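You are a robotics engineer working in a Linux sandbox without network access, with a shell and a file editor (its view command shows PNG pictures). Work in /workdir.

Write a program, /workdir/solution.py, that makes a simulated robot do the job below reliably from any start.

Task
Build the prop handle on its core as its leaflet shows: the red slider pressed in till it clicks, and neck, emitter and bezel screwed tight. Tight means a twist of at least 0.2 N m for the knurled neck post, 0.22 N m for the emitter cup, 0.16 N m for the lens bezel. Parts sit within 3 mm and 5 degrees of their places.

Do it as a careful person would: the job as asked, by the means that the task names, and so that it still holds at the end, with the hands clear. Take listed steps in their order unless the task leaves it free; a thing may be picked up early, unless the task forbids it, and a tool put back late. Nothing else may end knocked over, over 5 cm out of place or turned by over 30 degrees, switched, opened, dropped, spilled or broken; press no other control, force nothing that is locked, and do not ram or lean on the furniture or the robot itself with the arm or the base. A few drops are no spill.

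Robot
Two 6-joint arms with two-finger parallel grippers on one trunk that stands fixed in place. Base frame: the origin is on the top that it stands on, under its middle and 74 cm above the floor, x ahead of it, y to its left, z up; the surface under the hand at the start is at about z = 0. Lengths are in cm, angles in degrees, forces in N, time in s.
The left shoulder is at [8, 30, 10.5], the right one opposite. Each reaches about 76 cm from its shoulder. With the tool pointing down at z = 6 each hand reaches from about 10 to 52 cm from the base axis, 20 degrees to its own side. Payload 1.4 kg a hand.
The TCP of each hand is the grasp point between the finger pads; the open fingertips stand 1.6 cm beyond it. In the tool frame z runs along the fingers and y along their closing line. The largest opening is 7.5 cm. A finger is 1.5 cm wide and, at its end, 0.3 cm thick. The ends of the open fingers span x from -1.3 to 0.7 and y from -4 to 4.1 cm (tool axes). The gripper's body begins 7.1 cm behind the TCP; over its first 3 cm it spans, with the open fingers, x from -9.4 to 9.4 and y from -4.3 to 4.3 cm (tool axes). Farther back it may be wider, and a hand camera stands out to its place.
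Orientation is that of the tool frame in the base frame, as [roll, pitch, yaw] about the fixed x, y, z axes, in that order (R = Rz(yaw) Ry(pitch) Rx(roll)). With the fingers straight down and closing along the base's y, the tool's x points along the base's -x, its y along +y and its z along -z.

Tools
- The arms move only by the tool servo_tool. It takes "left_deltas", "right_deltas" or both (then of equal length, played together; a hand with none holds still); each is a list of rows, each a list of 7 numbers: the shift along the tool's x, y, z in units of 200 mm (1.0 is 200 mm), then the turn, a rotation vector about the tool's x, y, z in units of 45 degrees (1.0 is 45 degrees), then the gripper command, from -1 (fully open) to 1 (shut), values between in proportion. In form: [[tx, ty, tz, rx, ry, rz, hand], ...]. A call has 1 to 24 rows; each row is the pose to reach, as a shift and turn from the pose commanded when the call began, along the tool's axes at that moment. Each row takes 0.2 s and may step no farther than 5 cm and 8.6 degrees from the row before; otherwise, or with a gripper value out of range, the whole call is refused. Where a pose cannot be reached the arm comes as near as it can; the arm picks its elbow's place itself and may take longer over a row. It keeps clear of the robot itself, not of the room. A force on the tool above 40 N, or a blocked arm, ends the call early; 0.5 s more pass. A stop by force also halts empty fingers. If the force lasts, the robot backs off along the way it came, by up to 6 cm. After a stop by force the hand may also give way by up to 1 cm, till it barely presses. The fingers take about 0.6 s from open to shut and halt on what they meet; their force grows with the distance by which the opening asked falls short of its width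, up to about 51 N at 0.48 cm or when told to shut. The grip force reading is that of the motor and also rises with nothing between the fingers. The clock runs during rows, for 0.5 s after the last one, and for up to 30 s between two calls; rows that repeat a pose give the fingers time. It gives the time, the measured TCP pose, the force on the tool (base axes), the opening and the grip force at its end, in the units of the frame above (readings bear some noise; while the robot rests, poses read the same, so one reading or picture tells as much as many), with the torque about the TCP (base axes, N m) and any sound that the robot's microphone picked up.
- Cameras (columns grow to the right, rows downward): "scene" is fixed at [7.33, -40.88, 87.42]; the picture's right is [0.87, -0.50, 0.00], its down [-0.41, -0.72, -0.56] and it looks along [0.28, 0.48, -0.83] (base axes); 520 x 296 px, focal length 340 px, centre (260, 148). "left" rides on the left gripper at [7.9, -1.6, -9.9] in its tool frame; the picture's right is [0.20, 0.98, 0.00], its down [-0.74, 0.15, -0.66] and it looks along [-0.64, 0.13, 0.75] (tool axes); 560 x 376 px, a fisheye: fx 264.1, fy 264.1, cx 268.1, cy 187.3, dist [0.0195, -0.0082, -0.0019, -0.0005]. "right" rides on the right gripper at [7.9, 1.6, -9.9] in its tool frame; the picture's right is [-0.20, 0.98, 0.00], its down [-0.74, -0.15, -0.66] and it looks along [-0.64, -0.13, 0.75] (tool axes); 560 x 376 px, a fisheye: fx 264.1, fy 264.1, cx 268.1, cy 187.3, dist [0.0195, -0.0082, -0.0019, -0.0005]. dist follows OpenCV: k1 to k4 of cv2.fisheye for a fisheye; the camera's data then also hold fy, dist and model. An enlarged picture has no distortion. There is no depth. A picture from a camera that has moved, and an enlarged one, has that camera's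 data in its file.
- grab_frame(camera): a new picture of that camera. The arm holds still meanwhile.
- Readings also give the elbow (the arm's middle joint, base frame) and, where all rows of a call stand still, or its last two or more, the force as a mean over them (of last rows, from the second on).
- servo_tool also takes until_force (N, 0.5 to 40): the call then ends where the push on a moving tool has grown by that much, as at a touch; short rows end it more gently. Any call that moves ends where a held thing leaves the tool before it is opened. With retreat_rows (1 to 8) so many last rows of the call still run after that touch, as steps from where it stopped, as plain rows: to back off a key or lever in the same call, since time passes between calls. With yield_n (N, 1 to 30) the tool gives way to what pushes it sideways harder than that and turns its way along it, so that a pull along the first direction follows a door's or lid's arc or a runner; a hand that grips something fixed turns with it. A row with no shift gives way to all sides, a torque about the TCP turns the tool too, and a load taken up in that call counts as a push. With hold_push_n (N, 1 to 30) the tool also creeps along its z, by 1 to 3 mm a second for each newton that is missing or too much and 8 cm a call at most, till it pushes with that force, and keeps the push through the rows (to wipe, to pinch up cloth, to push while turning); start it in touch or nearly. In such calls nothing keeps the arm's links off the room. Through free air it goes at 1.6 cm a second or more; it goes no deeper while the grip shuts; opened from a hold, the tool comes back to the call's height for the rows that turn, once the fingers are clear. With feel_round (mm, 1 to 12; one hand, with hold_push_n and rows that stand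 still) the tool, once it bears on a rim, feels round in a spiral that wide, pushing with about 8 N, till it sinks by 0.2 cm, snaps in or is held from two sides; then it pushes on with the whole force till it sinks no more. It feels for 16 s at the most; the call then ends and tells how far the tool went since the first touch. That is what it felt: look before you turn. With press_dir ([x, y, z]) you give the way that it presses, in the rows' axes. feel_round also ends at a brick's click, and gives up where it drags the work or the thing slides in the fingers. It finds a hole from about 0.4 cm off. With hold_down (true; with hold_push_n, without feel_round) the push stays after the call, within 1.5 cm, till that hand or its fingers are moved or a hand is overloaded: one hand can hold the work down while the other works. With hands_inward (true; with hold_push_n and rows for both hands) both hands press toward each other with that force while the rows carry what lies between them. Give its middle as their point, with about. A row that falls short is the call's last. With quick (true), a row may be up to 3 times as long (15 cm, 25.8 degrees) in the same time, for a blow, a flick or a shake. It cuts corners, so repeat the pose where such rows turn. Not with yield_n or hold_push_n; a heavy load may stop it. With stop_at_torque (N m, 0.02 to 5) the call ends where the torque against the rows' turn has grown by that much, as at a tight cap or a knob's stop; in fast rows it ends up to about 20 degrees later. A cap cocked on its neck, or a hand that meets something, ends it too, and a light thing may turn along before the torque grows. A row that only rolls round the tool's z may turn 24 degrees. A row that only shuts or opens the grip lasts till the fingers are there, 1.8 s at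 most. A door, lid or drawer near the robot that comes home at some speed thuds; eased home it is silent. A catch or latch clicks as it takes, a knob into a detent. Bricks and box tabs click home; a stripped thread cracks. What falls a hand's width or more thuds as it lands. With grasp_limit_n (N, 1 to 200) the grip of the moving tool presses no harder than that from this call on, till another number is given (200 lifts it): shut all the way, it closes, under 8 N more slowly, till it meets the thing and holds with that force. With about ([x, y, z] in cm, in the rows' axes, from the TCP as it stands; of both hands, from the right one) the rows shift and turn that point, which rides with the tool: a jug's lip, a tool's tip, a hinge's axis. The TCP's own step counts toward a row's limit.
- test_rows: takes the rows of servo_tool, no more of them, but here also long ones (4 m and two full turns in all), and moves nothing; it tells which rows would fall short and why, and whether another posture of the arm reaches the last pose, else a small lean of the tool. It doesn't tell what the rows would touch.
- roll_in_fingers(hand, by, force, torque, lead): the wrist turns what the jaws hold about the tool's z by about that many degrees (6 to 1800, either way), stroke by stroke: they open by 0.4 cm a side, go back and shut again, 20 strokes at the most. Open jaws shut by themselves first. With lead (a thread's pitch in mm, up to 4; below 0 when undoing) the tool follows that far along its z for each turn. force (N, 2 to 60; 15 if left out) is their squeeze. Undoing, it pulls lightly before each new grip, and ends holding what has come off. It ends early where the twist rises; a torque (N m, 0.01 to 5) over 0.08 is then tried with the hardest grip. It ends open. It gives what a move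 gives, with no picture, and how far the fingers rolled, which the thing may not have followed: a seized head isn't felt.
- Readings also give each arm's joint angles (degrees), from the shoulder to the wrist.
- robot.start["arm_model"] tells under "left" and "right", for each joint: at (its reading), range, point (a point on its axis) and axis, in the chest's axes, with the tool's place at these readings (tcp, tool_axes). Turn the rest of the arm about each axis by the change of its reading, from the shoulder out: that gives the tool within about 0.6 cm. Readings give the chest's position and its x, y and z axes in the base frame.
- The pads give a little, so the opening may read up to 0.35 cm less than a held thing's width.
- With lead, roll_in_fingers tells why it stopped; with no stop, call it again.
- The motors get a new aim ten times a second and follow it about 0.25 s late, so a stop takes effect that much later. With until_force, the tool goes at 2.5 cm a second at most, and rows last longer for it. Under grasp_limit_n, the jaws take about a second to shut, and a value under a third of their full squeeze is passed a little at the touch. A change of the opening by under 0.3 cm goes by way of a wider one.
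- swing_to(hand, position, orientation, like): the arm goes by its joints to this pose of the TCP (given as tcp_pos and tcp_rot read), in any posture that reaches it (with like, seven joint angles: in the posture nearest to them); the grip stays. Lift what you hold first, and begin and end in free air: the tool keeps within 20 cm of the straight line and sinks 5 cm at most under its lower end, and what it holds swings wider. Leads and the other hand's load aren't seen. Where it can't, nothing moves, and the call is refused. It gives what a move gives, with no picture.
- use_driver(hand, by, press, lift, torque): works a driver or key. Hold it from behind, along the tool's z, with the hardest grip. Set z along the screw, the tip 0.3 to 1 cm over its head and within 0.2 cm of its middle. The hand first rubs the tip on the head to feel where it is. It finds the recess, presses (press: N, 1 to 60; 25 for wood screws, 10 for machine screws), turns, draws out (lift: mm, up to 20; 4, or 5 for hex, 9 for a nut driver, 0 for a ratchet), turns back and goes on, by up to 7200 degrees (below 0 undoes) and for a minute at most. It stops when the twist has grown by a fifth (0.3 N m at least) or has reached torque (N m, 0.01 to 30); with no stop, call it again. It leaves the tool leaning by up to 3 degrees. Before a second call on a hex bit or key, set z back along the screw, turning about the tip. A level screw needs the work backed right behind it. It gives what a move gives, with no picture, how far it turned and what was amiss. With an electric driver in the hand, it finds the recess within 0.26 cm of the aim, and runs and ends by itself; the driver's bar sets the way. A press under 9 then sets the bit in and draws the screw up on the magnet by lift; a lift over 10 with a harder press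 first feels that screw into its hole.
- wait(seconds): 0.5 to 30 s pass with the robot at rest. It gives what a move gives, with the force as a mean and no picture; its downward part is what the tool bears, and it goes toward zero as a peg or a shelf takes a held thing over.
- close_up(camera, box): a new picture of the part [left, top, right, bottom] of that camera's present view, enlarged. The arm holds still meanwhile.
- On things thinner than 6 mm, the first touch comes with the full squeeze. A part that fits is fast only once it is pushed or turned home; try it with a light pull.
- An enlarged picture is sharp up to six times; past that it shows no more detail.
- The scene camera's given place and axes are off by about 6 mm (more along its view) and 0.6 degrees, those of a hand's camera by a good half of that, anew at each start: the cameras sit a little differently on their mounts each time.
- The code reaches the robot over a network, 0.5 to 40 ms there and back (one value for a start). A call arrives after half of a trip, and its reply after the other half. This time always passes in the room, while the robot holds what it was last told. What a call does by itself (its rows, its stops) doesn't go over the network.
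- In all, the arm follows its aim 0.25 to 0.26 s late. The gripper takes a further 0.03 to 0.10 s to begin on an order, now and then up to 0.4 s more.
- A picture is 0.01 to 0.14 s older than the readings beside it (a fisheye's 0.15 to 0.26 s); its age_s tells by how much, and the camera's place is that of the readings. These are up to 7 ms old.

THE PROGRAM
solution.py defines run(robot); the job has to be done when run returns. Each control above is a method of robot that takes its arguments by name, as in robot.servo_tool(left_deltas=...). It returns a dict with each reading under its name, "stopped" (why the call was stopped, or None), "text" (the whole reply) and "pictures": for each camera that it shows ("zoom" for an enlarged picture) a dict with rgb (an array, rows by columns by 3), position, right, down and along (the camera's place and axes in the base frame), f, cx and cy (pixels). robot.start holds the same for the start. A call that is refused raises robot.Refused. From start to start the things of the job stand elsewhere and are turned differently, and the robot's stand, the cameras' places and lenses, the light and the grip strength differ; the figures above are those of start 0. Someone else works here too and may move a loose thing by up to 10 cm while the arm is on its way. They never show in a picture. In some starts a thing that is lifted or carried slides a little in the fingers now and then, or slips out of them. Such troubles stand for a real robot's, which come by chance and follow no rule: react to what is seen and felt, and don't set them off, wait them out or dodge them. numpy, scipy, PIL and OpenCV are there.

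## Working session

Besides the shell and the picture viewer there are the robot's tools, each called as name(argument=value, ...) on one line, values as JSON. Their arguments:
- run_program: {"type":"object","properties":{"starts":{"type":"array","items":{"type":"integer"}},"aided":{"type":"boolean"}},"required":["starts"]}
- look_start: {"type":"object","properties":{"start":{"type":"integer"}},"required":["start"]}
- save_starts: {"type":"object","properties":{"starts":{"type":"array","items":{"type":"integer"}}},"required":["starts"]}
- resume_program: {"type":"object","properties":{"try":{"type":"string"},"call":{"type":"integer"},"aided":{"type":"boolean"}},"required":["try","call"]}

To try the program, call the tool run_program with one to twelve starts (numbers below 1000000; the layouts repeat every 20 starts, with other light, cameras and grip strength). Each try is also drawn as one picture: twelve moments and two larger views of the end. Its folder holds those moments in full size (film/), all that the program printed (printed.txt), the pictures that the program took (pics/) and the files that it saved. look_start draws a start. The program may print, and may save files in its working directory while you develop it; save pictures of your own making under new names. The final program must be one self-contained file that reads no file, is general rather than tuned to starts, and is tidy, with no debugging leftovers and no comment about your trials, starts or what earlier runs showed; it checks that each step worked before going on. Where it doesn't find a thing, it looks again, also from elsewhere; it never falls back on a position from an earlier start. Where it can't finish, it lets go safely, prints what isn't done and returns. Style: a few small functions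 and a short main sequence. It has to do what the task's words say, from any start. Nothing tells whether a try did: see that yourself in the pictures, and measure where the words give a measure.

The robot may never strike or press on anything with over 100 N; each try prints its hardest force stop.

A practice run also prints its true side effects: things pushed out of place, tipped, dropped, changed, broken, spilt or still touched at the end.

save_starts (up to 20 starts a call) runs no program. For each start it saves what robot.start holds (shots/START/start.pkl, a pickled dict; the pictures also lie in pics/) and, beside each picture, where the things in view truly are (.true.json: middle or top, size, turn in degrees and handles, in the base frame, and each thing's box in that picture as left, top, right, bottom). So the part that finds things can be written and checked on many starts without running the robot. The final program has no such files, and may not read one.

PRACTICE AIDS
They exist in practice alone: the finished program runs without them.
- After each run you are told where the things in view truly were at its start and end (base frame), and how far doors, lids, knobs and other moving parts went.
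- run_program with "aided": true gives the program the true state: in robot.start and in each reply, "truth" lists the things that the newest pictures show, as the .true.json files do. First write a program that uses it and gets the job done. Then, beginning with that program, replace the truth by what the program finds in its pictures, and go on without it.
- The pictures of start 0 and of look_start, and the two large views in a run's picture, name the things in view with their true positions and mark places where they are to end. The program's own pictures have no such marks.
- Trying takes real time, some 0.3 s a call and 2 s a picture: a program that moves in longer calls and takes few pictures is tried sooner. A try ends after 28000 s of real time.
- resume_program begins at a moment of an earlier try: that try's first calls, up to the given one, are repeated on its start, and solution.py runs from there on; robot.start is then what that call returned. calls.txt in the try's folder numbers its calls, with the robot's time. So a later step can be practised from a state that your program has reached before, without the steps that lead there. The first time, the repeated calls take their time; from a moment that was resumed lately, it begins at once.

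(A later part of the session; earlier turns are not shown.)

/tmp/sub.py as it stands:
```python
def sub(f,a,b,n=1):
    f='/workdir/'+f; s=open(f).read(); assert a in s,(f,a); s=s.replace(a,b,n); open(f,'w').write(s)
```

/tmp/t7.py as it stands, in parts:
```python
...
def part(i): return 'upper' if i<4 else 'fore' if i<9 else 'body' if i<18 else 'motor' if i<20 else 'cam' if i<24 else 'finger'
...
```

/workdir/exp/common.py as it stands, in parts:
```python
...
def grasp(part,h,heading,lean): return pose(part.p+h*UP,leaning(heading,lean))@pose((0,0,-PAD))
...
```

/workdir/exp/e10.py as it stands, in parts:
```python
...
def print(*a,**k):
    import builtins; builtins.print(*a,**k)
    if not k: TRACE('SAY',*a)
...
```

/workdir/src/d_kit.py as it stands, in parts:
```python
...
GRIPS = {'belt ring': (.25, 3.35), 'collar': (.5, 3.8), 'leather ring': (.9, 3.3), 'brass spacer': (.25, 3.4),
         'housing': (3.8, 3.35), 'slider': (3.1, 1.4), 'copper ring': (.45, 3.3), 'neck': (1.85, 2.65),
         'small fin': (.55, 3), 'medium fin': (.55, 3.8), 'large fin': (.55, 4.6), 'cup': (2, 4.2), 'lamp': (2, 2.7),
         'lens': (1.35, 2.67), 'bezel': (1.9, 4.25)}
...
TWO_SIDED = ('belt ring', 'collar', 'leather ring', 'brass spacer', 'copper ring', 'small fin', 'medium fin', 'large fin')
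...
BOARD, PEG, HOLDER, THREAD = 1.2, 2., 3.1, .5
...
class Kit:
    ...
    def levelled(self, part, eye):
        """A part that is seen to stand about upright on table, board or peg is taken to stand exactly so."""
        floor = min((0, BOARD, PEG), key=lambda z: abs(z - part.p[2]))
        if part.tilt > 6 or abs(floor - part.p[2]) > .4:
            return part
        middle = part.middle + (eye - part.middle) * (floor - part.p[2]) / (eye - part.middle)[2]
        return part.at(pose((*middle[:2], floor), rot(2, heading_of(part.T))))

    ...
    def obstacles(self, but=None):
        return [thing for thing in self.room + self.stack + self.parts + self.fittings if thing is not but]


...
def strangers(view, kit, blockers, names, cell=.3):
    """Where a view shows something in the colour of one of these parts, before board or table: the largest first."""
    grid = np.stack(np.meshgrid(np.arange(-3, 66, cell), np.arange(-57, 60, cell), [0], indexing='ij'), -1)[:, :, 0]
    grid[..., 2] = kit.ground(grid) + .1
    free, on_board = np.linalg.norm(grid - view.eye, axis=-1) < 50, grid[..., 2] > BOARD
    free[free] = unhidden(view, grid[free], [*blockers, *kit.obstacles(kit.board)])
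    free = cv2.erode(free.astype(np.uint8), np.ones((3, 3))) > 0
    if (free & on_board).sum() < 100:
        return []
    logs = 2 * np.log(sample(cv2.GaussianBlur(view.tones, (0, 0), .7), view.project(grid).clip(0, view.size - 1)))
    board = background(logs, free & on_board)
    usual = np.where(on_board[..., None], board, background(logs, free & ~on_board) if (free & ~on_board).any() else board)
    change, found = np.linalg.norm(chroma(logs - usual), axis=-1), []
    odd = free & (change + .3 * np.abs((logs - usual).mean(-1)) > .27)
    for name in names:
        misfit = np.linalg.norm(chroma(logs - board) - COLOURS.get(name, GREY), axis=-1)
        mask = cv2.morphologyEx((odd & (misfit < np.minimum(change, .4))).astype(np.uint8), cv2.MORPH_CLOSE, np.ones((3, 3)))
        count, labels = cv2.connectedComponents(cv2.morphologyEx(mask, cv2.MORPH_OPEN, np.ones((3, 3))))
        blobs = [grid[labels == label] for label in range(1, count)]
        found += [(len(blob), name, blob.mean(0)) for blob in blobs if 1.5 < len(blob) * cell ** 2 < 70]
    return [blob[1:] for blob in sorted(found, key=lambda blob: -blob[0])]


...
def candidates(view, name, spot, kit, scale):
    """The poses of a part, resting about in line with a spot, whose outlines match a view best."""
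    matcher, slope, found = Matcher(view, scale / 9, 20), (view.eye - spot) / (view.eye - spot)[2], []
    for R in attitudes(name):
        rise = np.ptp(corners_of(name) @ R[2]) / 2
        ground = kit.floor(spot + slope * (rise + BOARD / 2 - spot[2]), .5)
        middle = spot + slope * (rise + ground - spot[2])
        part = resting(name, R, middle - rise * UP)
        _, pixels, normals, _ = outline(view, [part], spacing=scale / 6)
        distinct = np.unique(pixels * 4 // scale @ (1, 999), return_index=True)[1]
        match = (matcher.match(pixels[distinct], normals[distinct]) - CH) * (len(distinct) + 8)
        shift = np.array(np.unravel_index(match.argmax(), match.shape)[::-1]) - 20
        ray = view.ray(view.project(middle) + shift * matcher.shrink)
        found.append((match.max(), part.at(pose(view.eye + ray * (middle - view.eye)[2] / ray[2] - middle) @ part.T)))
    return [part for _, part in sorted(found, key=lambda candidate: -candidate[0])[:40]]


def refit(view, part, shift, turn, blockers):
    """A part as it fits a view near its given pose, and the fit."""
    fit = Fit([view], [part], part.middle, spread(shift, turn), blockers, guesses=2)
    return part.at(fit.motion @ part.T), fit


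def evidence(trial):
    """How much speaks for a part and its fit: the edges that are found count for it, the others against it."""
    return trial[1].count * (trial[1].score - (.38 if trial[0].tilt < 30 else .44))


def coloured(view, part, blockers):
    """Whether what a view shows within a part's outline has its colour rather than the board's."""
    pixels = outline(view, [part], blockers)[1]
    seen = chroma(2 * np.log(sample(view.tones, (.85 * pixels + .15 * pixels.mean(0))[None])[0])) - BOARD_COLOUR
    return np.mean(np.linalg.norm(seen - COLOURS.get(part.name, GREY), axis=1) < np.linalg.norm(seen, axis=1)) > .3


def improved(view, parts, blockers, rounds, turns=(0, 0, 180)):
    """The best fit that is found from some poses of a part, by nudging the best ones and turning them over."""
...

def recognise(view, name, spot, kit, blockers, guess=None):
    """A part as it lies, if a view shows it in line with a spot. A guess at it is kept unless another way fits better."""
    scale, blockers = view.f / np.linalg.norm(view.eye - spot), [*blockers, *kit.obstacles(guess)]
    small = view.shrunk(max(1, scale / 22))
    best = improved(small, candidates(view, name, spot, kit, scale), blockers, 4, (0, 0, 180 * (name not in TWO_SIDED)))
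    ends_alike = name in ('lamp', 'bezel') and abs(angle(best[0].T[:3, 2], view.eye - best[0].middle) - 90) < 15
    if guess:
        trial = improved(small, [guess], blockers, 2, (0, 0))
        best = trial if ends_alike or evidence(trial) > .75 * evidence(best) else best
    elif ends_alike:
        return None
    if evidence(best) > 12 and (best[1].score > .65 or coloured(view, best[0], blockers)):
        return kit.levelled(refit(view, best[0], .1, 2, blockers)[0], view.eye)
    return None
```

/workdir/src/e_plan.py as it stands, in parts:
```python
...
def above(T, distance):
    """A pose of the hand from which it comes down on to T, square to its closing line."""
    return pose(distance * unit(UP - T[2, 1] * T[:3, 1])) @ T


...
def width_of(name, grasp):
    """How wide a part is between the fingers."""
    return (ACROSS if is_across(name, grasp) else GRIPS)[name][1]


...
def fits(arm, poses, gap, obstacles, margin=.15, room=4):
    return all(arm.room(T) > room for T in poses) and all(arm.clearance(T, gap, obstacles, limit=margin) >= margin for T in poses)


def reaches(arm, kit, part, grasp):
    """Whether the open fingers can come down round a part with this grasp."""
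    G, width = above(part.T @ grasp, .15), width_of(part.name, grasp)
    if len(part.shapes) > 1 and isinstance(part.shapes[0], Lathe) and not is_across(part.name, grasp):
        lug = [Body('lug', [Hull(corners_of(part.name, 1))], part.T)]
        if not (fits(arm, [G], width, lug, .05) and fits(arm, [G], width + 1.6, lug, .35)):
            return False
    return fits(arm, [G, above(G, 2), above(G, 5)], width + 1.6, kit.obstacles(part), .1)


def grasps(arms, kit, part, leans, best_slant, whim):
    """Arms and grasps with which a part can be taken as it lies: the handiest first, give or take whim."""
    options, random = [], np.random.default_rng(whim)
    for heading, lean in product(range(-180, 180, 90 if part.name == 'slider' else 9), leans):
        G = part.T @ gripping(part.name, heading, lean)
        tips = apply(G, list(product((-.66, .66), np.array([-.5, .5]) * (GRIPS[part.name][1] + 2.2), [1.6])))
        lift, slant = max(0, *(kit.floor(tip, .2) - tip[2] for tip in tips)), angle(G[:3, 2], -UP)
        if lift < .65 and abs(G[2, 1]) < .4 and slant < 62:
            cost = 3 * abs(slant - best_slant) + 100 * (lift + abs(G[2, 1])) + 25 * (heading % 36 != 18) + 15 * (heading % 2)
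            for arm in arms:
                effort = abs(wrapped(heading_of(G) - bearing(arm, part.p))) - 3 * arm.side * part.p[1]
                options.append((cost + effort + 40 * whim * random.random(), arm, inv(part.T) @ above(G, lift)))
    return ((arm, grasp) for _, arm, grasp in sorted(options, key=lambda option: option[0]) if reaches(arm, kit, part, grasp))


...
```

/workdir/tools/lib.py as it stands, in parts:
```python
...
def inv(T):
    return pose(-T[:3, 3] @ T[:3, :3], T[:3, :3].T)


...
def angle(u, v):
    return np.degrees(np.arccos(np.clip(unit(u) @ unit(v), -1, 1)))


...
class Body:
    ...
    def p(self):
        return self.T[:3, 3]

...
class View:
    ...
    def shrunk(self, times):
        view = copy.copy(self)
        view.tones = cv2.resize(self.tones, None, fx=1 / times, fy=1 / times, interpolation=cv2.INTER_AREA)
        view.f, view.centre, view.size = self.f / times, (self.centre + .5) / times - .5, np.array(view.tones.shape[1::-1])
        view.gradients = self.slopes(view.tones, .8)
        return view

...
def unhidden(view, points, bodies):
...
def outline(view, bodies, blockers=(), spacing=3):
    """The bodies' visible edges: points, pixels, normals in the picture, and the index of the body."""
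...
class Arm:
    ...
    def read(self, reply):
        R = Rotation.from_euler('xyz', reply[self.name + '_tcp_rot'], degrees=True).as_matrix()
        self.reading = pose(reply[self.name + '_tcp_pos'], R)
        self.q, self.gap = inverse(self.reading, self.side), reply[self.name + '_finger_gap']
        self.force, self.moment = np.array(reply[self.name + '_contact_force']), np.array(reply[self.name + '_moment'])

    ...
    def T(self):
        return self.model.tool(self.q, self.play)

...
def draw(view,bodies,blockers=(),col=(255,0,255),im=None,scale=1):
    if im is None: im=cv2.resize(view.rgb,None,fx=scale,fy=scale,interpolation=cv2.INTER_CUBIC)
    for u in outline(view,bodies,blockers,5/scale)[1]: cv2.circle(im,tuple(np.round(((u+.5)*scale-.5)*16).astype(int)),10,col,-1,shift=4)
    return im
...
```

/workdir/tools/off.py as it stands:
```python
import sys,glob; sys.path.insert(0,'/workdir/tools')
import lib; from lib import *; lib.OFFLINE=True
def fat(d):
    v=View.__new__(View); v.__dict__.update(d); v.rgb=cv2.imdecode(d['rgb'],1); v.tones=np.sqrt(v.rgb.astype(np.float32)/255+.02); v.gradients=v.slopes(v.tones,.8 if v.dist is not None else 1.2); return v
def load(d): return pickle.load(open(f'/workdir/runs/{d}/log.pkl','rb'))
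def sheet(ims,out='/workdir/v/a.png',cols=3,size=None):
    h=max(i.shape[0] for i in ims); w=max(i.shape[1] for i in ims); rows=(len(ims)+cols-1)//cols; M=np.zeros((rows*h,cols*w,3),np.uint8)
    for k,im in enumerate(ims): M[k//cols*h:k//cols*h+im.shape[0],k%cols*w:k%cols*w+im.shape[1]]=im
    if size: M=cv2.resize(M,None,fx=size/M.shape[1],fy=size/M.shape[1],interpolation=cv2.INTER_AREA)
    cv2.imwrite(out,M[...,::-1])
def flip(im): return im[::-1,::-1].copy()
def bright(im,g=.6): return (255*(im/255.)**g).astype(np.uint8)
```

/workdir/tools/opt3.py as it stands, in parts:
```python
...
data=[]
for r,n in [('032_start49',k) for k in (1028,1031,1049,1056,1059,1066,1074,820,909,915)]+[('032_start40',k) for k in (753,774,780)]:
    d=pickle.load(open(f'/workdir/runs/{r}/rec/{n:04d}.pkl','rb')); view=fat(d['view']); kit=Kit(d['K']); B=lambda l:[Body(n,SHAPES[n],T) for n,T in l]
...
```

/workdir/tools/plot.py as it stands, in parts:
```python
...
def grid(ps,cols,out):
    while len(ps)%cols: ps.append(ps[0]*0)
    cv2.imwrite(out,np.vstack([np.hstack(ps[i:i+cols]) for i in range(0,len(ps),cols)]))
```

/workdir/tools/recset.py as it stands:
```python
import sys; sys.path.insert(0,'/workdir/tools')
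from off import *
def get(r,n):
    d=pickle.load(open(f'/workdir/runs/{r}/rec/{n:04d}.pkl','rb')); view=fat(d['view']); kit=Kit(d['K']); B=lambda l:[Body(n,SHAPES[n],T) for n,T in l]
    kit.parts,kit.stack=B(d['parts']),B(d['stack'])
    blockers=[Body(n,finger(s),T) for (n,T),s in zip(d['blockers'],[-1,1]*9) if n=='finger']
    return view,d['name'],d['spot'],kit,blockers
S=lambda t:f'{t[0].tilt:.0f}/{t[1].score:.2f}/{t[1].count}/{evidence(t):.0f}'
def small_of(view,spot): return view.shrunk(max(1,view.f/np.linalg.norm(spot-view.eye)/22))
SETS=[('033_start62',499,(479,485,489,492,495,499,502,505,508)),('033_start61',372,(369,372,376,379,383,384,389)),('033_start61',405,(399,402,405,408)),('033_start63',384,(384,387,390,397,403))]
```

```bash
cd /workdir; export OMP_NUM_THREADS=1 OPENBLAS_NUM_THREADS=1; cat > /tmp/e1.py <<'E'
import sys; sys.path.insert(0,'/tmp')
from sub import sub
sub('src/d_kit.py',"normals[distinct]) - CH) *","normals[distinct]) - .15) *")
sub('src/d_kit.py',"-candidate[0])[:40]]","-candidate[0])[:24]]")
sub('src/d_kit.py',"free[free] = unhidden(view, grid[free], [*blockers, *kit.obstacles(kit.board)])","free[free] = unhidden(view, grid[free], [*blockers, *kit.obstacles()])")
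sub('src/d_kit.py','''        floor = min((0, BOARD, PEG), key=lambda z: abs(z - part.p[2]))
        if part.tilt > 6 or abs(floor - part.p[2]) > .4:
''','''        pegs = [PEG for fitting in self.fittings[2:] if np.linalg.norm((fitting.p - part.p)[:2]) < 1.5]
        floor = min((0, BOARD, *pegs), key=lambda z: abs(z - part.p[2]))
        if part.tilt > 6 or abs(floor - part.p[2]) > .9:
''')
s=open('src/d_kit.py').read()
s=s[:s.index('def recognise(')]+'''def share_in_sight(view, part, blockers):
    return len(outline(view, [part], blockers)[0]) / (len(outline(view, [part])[0]) + 1)


def recognise(view, name, spot, kit, blockers, guess=None):
    """A part as it lies, if a view shows it in line with a spot. A guess at it is kept unless another way fits better."""
    scale, blockers = view.f / np.linalg.norm(view.eye - spot), [*blockers, *kit.obstacles(guess)]
    if guess and share_in_sight(view, guess, blockers) < .4:
        return guess
    small = view.shrunk(max(1, scale / 22))
    best = improved(small, candidates(view, name, spot, kit, scale), blockers, 4, (0, 0, 180 * (name not in TWO_SIDED)))
    ends_alike = name in ('lamp', 'bezel') and abs(angle(best[0].T[:3, 2], view.eye - best[0].middle) - 90) < 15
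    if guess:
        trial = improved(small, [guess], blockers, 2, (0, 0))
        best = trial if ends_alike or evidence(trial) > .7 * evidence(best) else best
    elif ends_alike or share_in_sight(view, best[0], blockers) < .55:
        return None
    if evidence(best) > 12 and (best[1].score > .65 or best[1].score > .5 and coloured(view, best[0], blockers)):
        return kit.levelled(refit(view, best[0], .1, 2, blockers)[0], view.eye)
    return None
'''
open('src/d_kit.py','w').write(s)
sub('src/e_plan.py','''    return fits(arm, [G, above(G, 2), above(G, 5)], width + 1.6, kit.obstacles(part), .1)
''','''    others = kit.obstacles(part)
    return fits(arm, [G, above(G, 2), above(G, 5)], width + 1.6, others, .1) and fits(arm, [G], width, others, -.1)
''')
sub('src/e_plan.py',"np.array([-.5, .5]) * (GRIPS[part.name][1] + 2.2)","np.array([-.5, .5]) * (width_of(part.name, inv(part.T) @ G) + 2.2)")
sub('src/e_plan.py','''    """Whether the open fingers can come down round a part with this grasp."""''','''    """Whether the open fingers can come down round a part with this grasp, and close on it alone."""''')
E
python3 /tmp/e1.py; tools/build.sh exp/e10.py; cat > /tmp/s10.py <<'E'
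import sys; sys.path.insert(0,'/workdir/tools')
from recset import *
L=[('033_start62',(479,485,489,492,495,499,502,508)),('033_start61',(368,376)),('033_start63',(394,400,411)),('031_start46',(960,973,1019)),('031_start49',(37,726,807,802)),('032_start40',(765,43)),('032_start44',(38,39)),('032_start49',(37,1056,1059,1066)),('032_start53',(42,49))]
L=[(r,n) for r,ns in L for n in ns]
for f in sorted(glob.glob('/workdir/runs/033*/rec/*.pkl')):
    if pickle.load(open(f,'rb'))['name'] in TWO_SIDED: L.append((f.split('/')[3],int(f[-8:-4])))
for k,(r,n) in list(enumerate(L))[int(sys.argv[1])::2]:
    view,name,spot,kit,blockers=get(r,n); t=time.time(); p=recognise(view,name,spot,kit,blockers)
    print(f'{k:02d}',r[4:],n,name,p and (S(refit(small_of(view,spot),p,.2,1,blockers+kit.obstacles())),str(p.middle)),round(time.time()-t),flush=True)
    im=cv2.resize(flip(draw(view,[p] if p else [])[80:480,80:480]),(200,200)); cv2.putText(im,str(k),(3,14),0,.5,(255,255,0),1); cv2.imwrite(f'/tmp/r_{k:02d}.png',bright(im,.8)[...,::-1])
E
rm -f /tmp/r_*.png; (python3 /tmp/s10.py 0 > /tmp/o0 &  python3 /tmp/s10.py 1 > /tmp/o1; wait); sort /tmp/o0 /tmp/o1; python3 -c "
import sys; sys.path.insert(0,'tools')
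from off import *
sheet([cv2.imread(f)[...,::-1] for f in sorted(glob.glob('/tmp/r_*.png'))],cols=9)"
```

```text
00 start62 479 slider ('89/0.78/109/37', '[ 30.84 -10.68   1.59]') 5
01 start62 485 slider ('90/0.81/99/37', '[ 30.79 -10.63   1.58]') 5
02 start62 489 slider ('91/0.79/105/37', '[ 30.8  -10.59   1.56]') 4
03 start62 492 slider ('91/0.73/85/25', '[ 30.81 -10.6    1.59]') 4
04 start62 495 slider ('91/0.70/93/24', '[ 30.81 -10.61   1.55]') 5
05 start62 499 slider ('90/0.85/111/46', '[ 30.8  -10.6    1.62]') 5
06 start62 502 slider ('91/0.84/111/45', '[ 30.86 -10.59   1.58]') 5
07 start62 508 slider ('90/0.78/67/23', '[ 30.83 -10.6    1.5 ]') 4
08 start61 368 housing None 18
09 start61 376 housing ('68/0.76/369/120', '[35.21 25.05  3.5 ]') 19
10 start63 394 housing None 18
11 start63 400 housing None 18
12 start63 411 housing None 18
13 start46 960 bezel ('25/0.80/318/135', '[ 14.81 -31.8    2.2 ]') 7
14 start46 973 bezel ('25/0.86/313/149', '[ 14.81 -31.81   2.03]') 6
15 start46 1019 bezel ('25/0.82/320/139', '[ 14.84 -31.77   2.27]') 6
16 start49 37 lamp ('90/0.76/88/28', '[ 34.08 -46.83   1.24]') 5
17 start49 726 lamp ('89/0.83/125/48', '[ 34.06 -46.93   1.29]') 5
18 start49 807 lamp ('89/0.86/127/54', '[13.41 -1.22  1.3 ]') 5
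19 start49 802 lamp None 5
20 start40 765 lens None 5
21 start40 43 lamp ('0/0.80/217/90', '[ 51.57 -22.11   2.35]') 5
22 start44 38 lamp ('0/0.74/217/78', '[ 41.58 -29.1    2.35]') 5
23 start44 39 bezel ('17/0.61/350/82', '[ 20.   -19.54   1.92]') 6
24 start49 37 lamp ('88/0.73/93/27', '[ 34.06 -46.73   1.35]') 5
25 start49 1056 lens None 5
26 start49 1059 lens ('89/0.54/195/19', '[14.45 12.17  1.49]') 6
27 start49 1066 lens ('90/0.80/217/79', '[14.51 12.26  1.38]') 6
28 start53 42 lamp ('0/0.78/218/87', '[47.1  -7.14  2.35]') 5
29 start53 49 bezel ('0/0.78/225/90', '[ 43.04 -19.86   2.55]') 6
30 start60 60 belt ring None 20
31 start60 61 belt ring ('1/0.70/282/91', '[37.71 11.08  1.45]') 21
32 start60 64 belt ring ('0/0.66/223/62', '[37.69 11.11  1.45]') 20
33 start60 70 belt ring ('1/0.69/248/77', '[37.59 11.15  1.45]') 20
34 start60 173 leather ring None 5
35 start60 174 leather ring ('0/0.78/206/82', '[29.28 19.82  2.  ]') 5
36 start60 179 leather ring ('1/0.74/186/68', '[29.2  19.83  2.  ]') 5
37 start60 225 brass spacer ('90/0.72/55/15', '[34.86 30.95  3.05]') 4
38 start60 230 brass spacer None 4
39 start61 88 collar None 4
40 start61 89 collar ('0/0.83/218/99', '[43.7  23.65  1.7 ]') 5
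41 start61 94 collar None 5
42 start61 172 brass spacer ('0/0.80/189/79', '[37.19 23.38  1.45]') 5
43 start61 177 brass spacer ('0/0.82/170/75', '[37.11 23.34  1.45]') 5
44 start62 59 belt ring ('0/0.54/273/43', '[33.89 -0.72  1.45]') 21
45 start62 62 belt ring ('0/0.69/223/68', '[33.9  -0.7   1.45]') 21
46 start62 71 belt ring ('0/0.65/245/67', '[33.92 -0.7   1.45]') 23
47 start62 172 leather ring ('0/0.74/205/74', '[26.95  0.14  2.  ]') 5
48 start62 177 leather ring ('1/0.69/189/59', '[26.96  0.23  2.  ]') 5
49 start63 84 collar None 4
50 start63 85 collar ('0/0.93/194/106', '[42.08 19.89  1.7 ]') 5
51 start63 90 collar ('26/0.46/125/10', '[45.11 20.02  3.48]') 6
52 start63 176 brass spacer ('1/0.75/189/71', '[32.35 11.41  1.45]') 4
53 start63 181 brass spacer ('1/0.84/164/75', '[32.24 11.48  1.45]') 5
```

View /workdir/v/a.png

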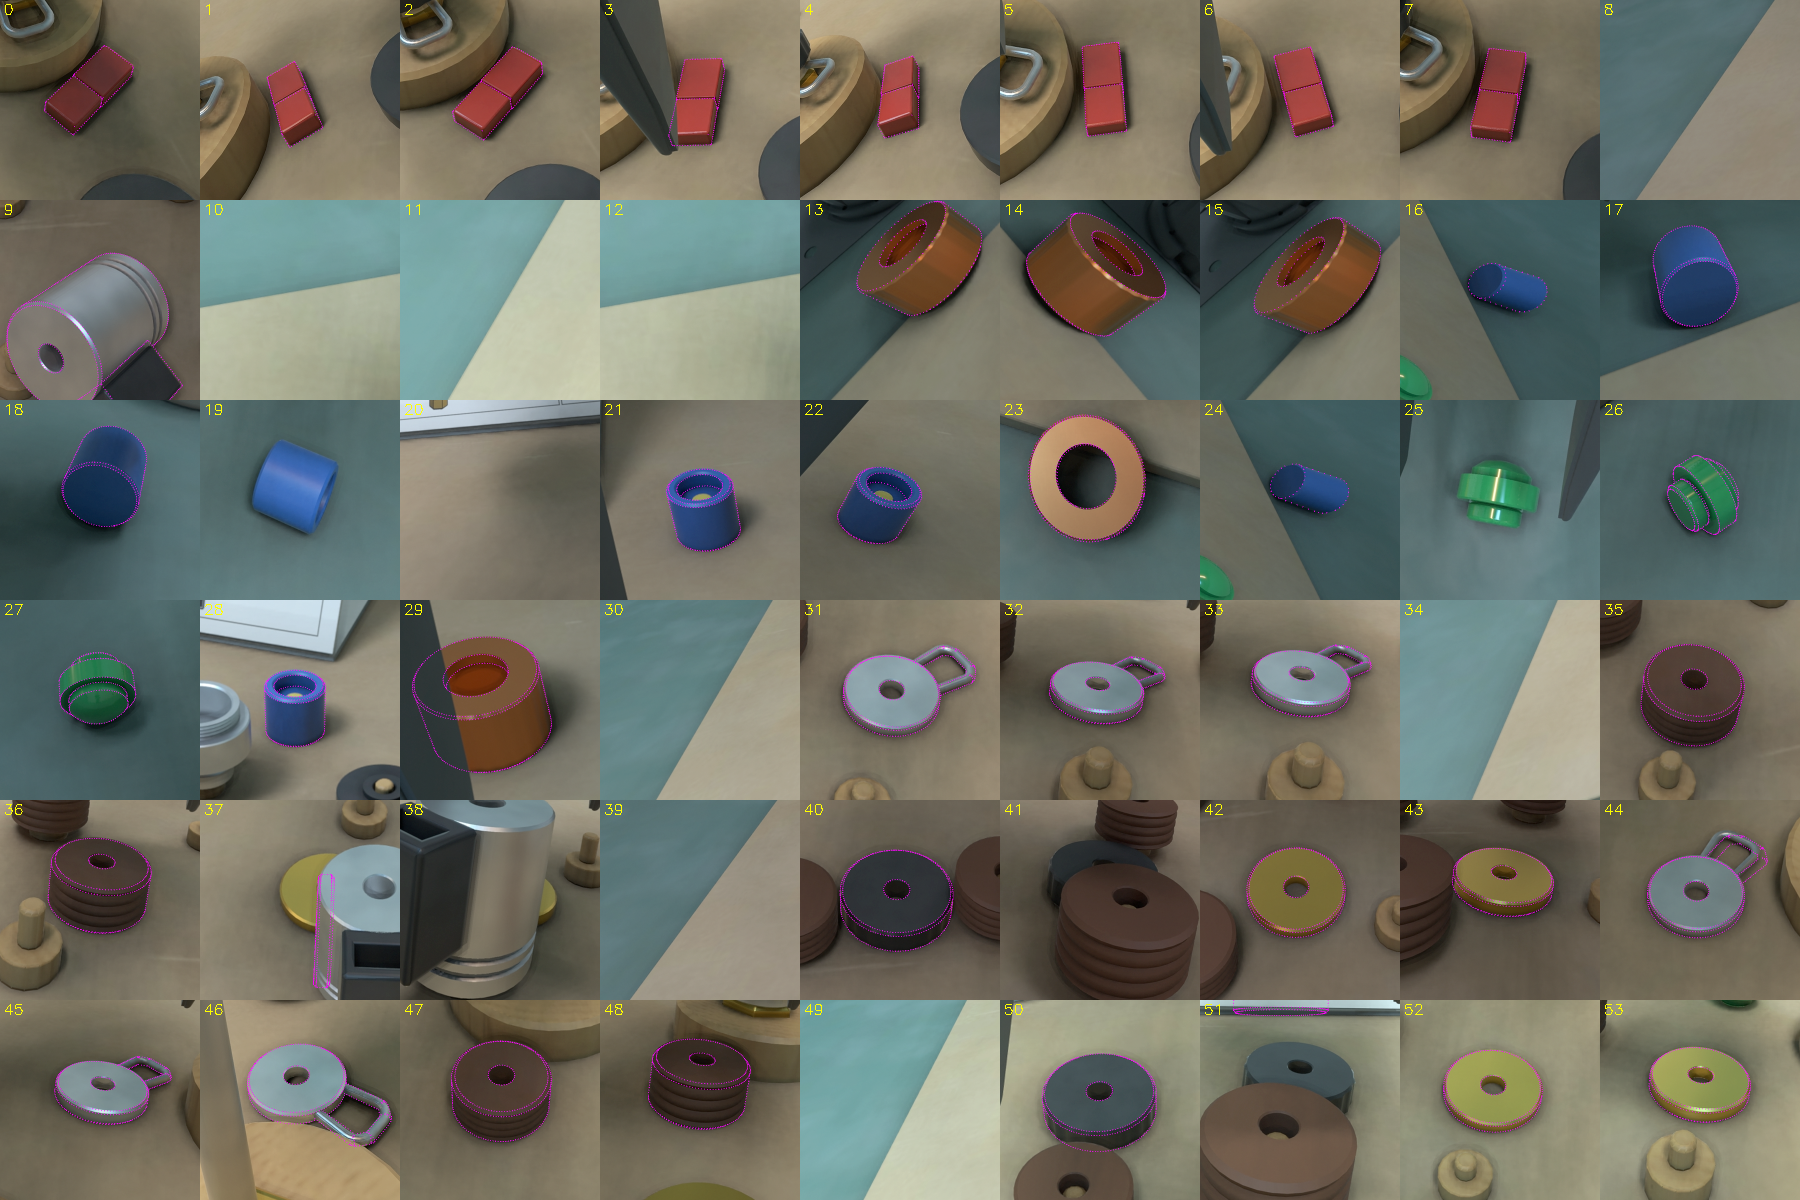

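```bash
cd /workdir; for s in 60 62; do grep -B7 -A14 "fingers met" runs/033_start$s/trace.txt | grep -v -e ' fit ' -e TRAVEL | cut -c1-200; echo; done; grep -h "{'grasp_limit_n': 200}" runs/033_start6[0-3]/trace.txt | awk '{print $11, $(NF-2)}' | sort -n | head -12 | tr '\n' ';'
```

```text
[62] servo_tool l 19  t 206.9 p [37.18, 12.63, 7.01] F [-0.1, -0.4, -0.2] M [0.01, 0.07, 0.0] gap 5.01 0.1 |  
[64] RECOGNISE belt ring [37.2  11.53  2.25] (array([37.68, 11.1 ,  1.45]), 0) cpu 24.9
[65] servo_tool l 4  t 233.8 p [37.62, 12.17, 3.47] F [-0.3, 0.7, 0.3] M [0.05, 0.02, -0.01] gap 5.01 0.0 |  
[66] servo_tool l 4 {'until_force': 8} t 235.2 p [37.73, 11.89, 2.84] F [-1.2, -0.2, 0.3] M [-0.03, 0.0, -0.01] gap 5.01 0.0 | stopped in row 4 (left hand): the force on the tool changed by as much as
[67] servo_tool l 1  t 236.0 p [37.6, 12.45, 5.91] F [-1.2, -0.3, -0.7] M [0.01, -0.05, 0.02] gap 5.01 0.1 |  
[67] SAY Mishap: the fingers met something at the belt ring.
[67] CHOOSE belt ring left heading -52 lean 40 cpu 0.1
[67] PICK belt ring left [37.68 11.1   1.45] tilt 0 heading -52 slant 40 lean 40
[68] servo_tool l 4  t 237.4 p [37.7, 12.24, 6.82] F [-1.2, 0.5, -0.8] M [-0.02, 0.04, -0.02] gap 5.01 0.2 |  
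[70] RECOGNISE belt ring [37.68 11.1   1.45] (array([37.59, 11.13,  1.45]), 0) cpu 37.2
[71] servo_tool l 3  t 269.1 p [37.61, 12.2, 4.14] F [0.3, 0.2, 1.0] M [0.01, 0.01, 0.02] gap 5.01 0.1 |  
[72] servo_tool l 4 {'until_force': 8} t 270.5 p [37.53, 12.02, 2.83] F [-0.5, 0.2, 1.6] M [0.01, 0.04, 0.01] gap 5.01 0.1 |  
[73] servo_tool l 2  t 271.4 p [37.55, 12.04, 2.83] F [-0.6, -0.7, 2.4] M [-0.01, 0.07, 0.01] gap 5.01 0.0 |  
[74] servo_tool l 2  t 272.4 p [37.55, 12.04, 2.83] F [0.3, 0.1, 3.3] M [-0.01, 0.06, -0.01] gap 5.01 0.1 |  
[75] servo_tool l 2  t 273.3 p [37.6, 12.03, 2.79] F [0.1, -0.4, 2.7] M [-0.03, 0.09, -0.02] gap 5.01 0.1 |  
[76] servo_tool l 2  t 274.2 p [37.61, 12.05, 2.79] F [0.7, -0.8, 3.2] M [-0.06, 0.09, -0.02] gap 5.01 0.0 |  
[77] servo_tool l 1 {'grasp_limit_n': 200} t 275.7 p [37.54, 11.95, 2.81] F [1.0, 0.1, 3.0] M [-0.05, 0.09, 0.0] gap 3.23 51.9 |  
[78] servo_tool l 4  t 277.0 p [37.43, 12.1, 4.29] F [-0.3, 0.2, -1.9] M [0.0, 0.01, 0.02] gap 3.23 50.8 |  

[60] servo_tool l 23  t 175.9 p [32.96, 0.56, 6.66] F [0.7, -1.1, 0.7] M [0.01, 0.03, 0.01] gap 5.03 0.1 |  
[62] RECOGNISE belt ring [33.48 -0.22  2.25] (array([33.9 , -0.7 ,  1.45]), 0) cpu 28.5
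[63] servo_tool l 4  t 206.5 p [33.19, -0.08, 3.18] F [-0.2, -0.4, -0.1] M [-0.02, -0.01, -0.02] gap 5.03 0.0 |  
[64] servo_tool l 4 {'until_force': 8} t 208.0 p [33.19, -0.07, 2.54] F [-1.0, 1.5, 0.4] M [0.01, -0.02, 0.0] gap 5.03 0.0 | stopped in row 4 (left hand): the force on the tool changed by as much as w
[65] servo_tool l 1  t 208.7 p [33.28, -0.05, 5.51] F [-0.3, 0.1, -0.4] M [0.01, -0.06, -0.02] gap 5.03 0.1 |  
[65] SAY Mishap: the fingers met something at the belt ring.
[65] CHOOSE belt ring right heading 64 lean 25 cpu 0.2
[66] servo_tool l 24  t 214.4 p [27.44, 30.22, 16.13] F [0.4, -0.2, -0.4] M [-0.02, -0.05, 0.02] gap 5.03 0.1 |  
[67] servo_tool l 2  t 215.3 p [25.66, 31.64, 16.54] F [-0.7, -0.8, -1.2] M [0.0, 0.02, 0.03] gap 5.03 0.0 |  
[67] PICK belt ring right [33.9  -0.7   1.45] tilt 0 heading 64 slant 25 lean 25
[68] servo_tool r 24  t 225.7 p [43.94, -4.39, 24.1] F [-0.5, -0.4, -0.2] M [0.02, -0.01, 0.03] gap 5.01 0.0 |  
[69] servo_tool r 13  t 228.8 p [33.43, -1.36, 7.02] F [-0.7, -0.7, 0.3] M [-0.02, 0.01, 0.0] gap 5.01 0.1 |  
[71] RECOGNISE belt ring [33.9  -0.7   1.45] (array([33.92, -0.7 ,  1.45]), 0) cpu 26.4
[72] servo_tool r 3  t 256.9 p [33.05, -1.28, 4.11] F [-0.4, -0.2, 0.1] M [-0.01, -0.02, -0.02] gap 5.01 0.0 |  
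[73] servo_tool r 4 {'until_force': 8} t 258.2 p [33.14, -1.25, 2.96] F [-0.1, -1.2, 4.7] M [-0.07, -0.11, -0.04] gap 5.01 0.0 |  
[74] servo_tool r 2  t 259.1 p [33.12, -1.26, 2.96] F [-0.4, 0.3, 4.8] M [-0.07, -0.11, -0.04] gap 5.01 0.0 |  
[75] servo_tool r 1 {'grasp_limit_n': 200} t 260.0 p [33.1, -1.2, 2.93] F [-2.5, -1.3, 5.8] M [0.02, 0.03, 0.0] gap 3.22 52.7 |  

-16.88, 1.33;-1.2, 3.22;1.11, 3.34;3.2, 3.26;3.31, 3.22;3.97, 3.23;4.12, 3.24;4.18, 3.23;4.45, 3.2;4.5, 3.36;4.51, 3.24;4.55, 3.23;
```

```bash
cd /workdir; ls; wc -l src/*; cat tools/mk.py; cat tools/build.sh
```

```text
__pycache__
exp
pics
runs
shots
solution.py
src
start0
tools
v
  233 src/a_geom.py
  194 src/b_vision.py
  273 src/c_arm.py
  281 src/d_kit.py
  148 src/e_plan.py
  451 src/f_job.py
 1580 total
#!/usr/bin/env python3
# usage: mk.py [ck=RUN:part] [python config...]
import sys,glob,base64,zlib,subprocess
cfg=[]
for a in sys.argv[1:]:
    if a.startswith('ck='):
        r,p=a[3:].split(':'); f=sorted(glob.glob(f'/workdir/runs/{r}/ck/*{p}*'))[0]; print(f)
        cfg.append('CK=%r'%base64.b64encode(zlib.compress(open(f,'rb').read())).decode())
    else: cfg.append(a)
open('/tmp/drv.py','w').write(open('/workdir/exp/e10.py').read().replace('#CONFIG','\n'.join(cfg)))
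subprocess.run(['/workdir/tools/build.sh','/tmp/drv.py'])
#!/bin/bash
# usage: build.sh [experiment.py]
cd /workdir; cat src/*.py tools/dbg.py > tools/lib.py; cat tools/lib.py $1 > solution.py; python3 -m py_compile solution.py
```

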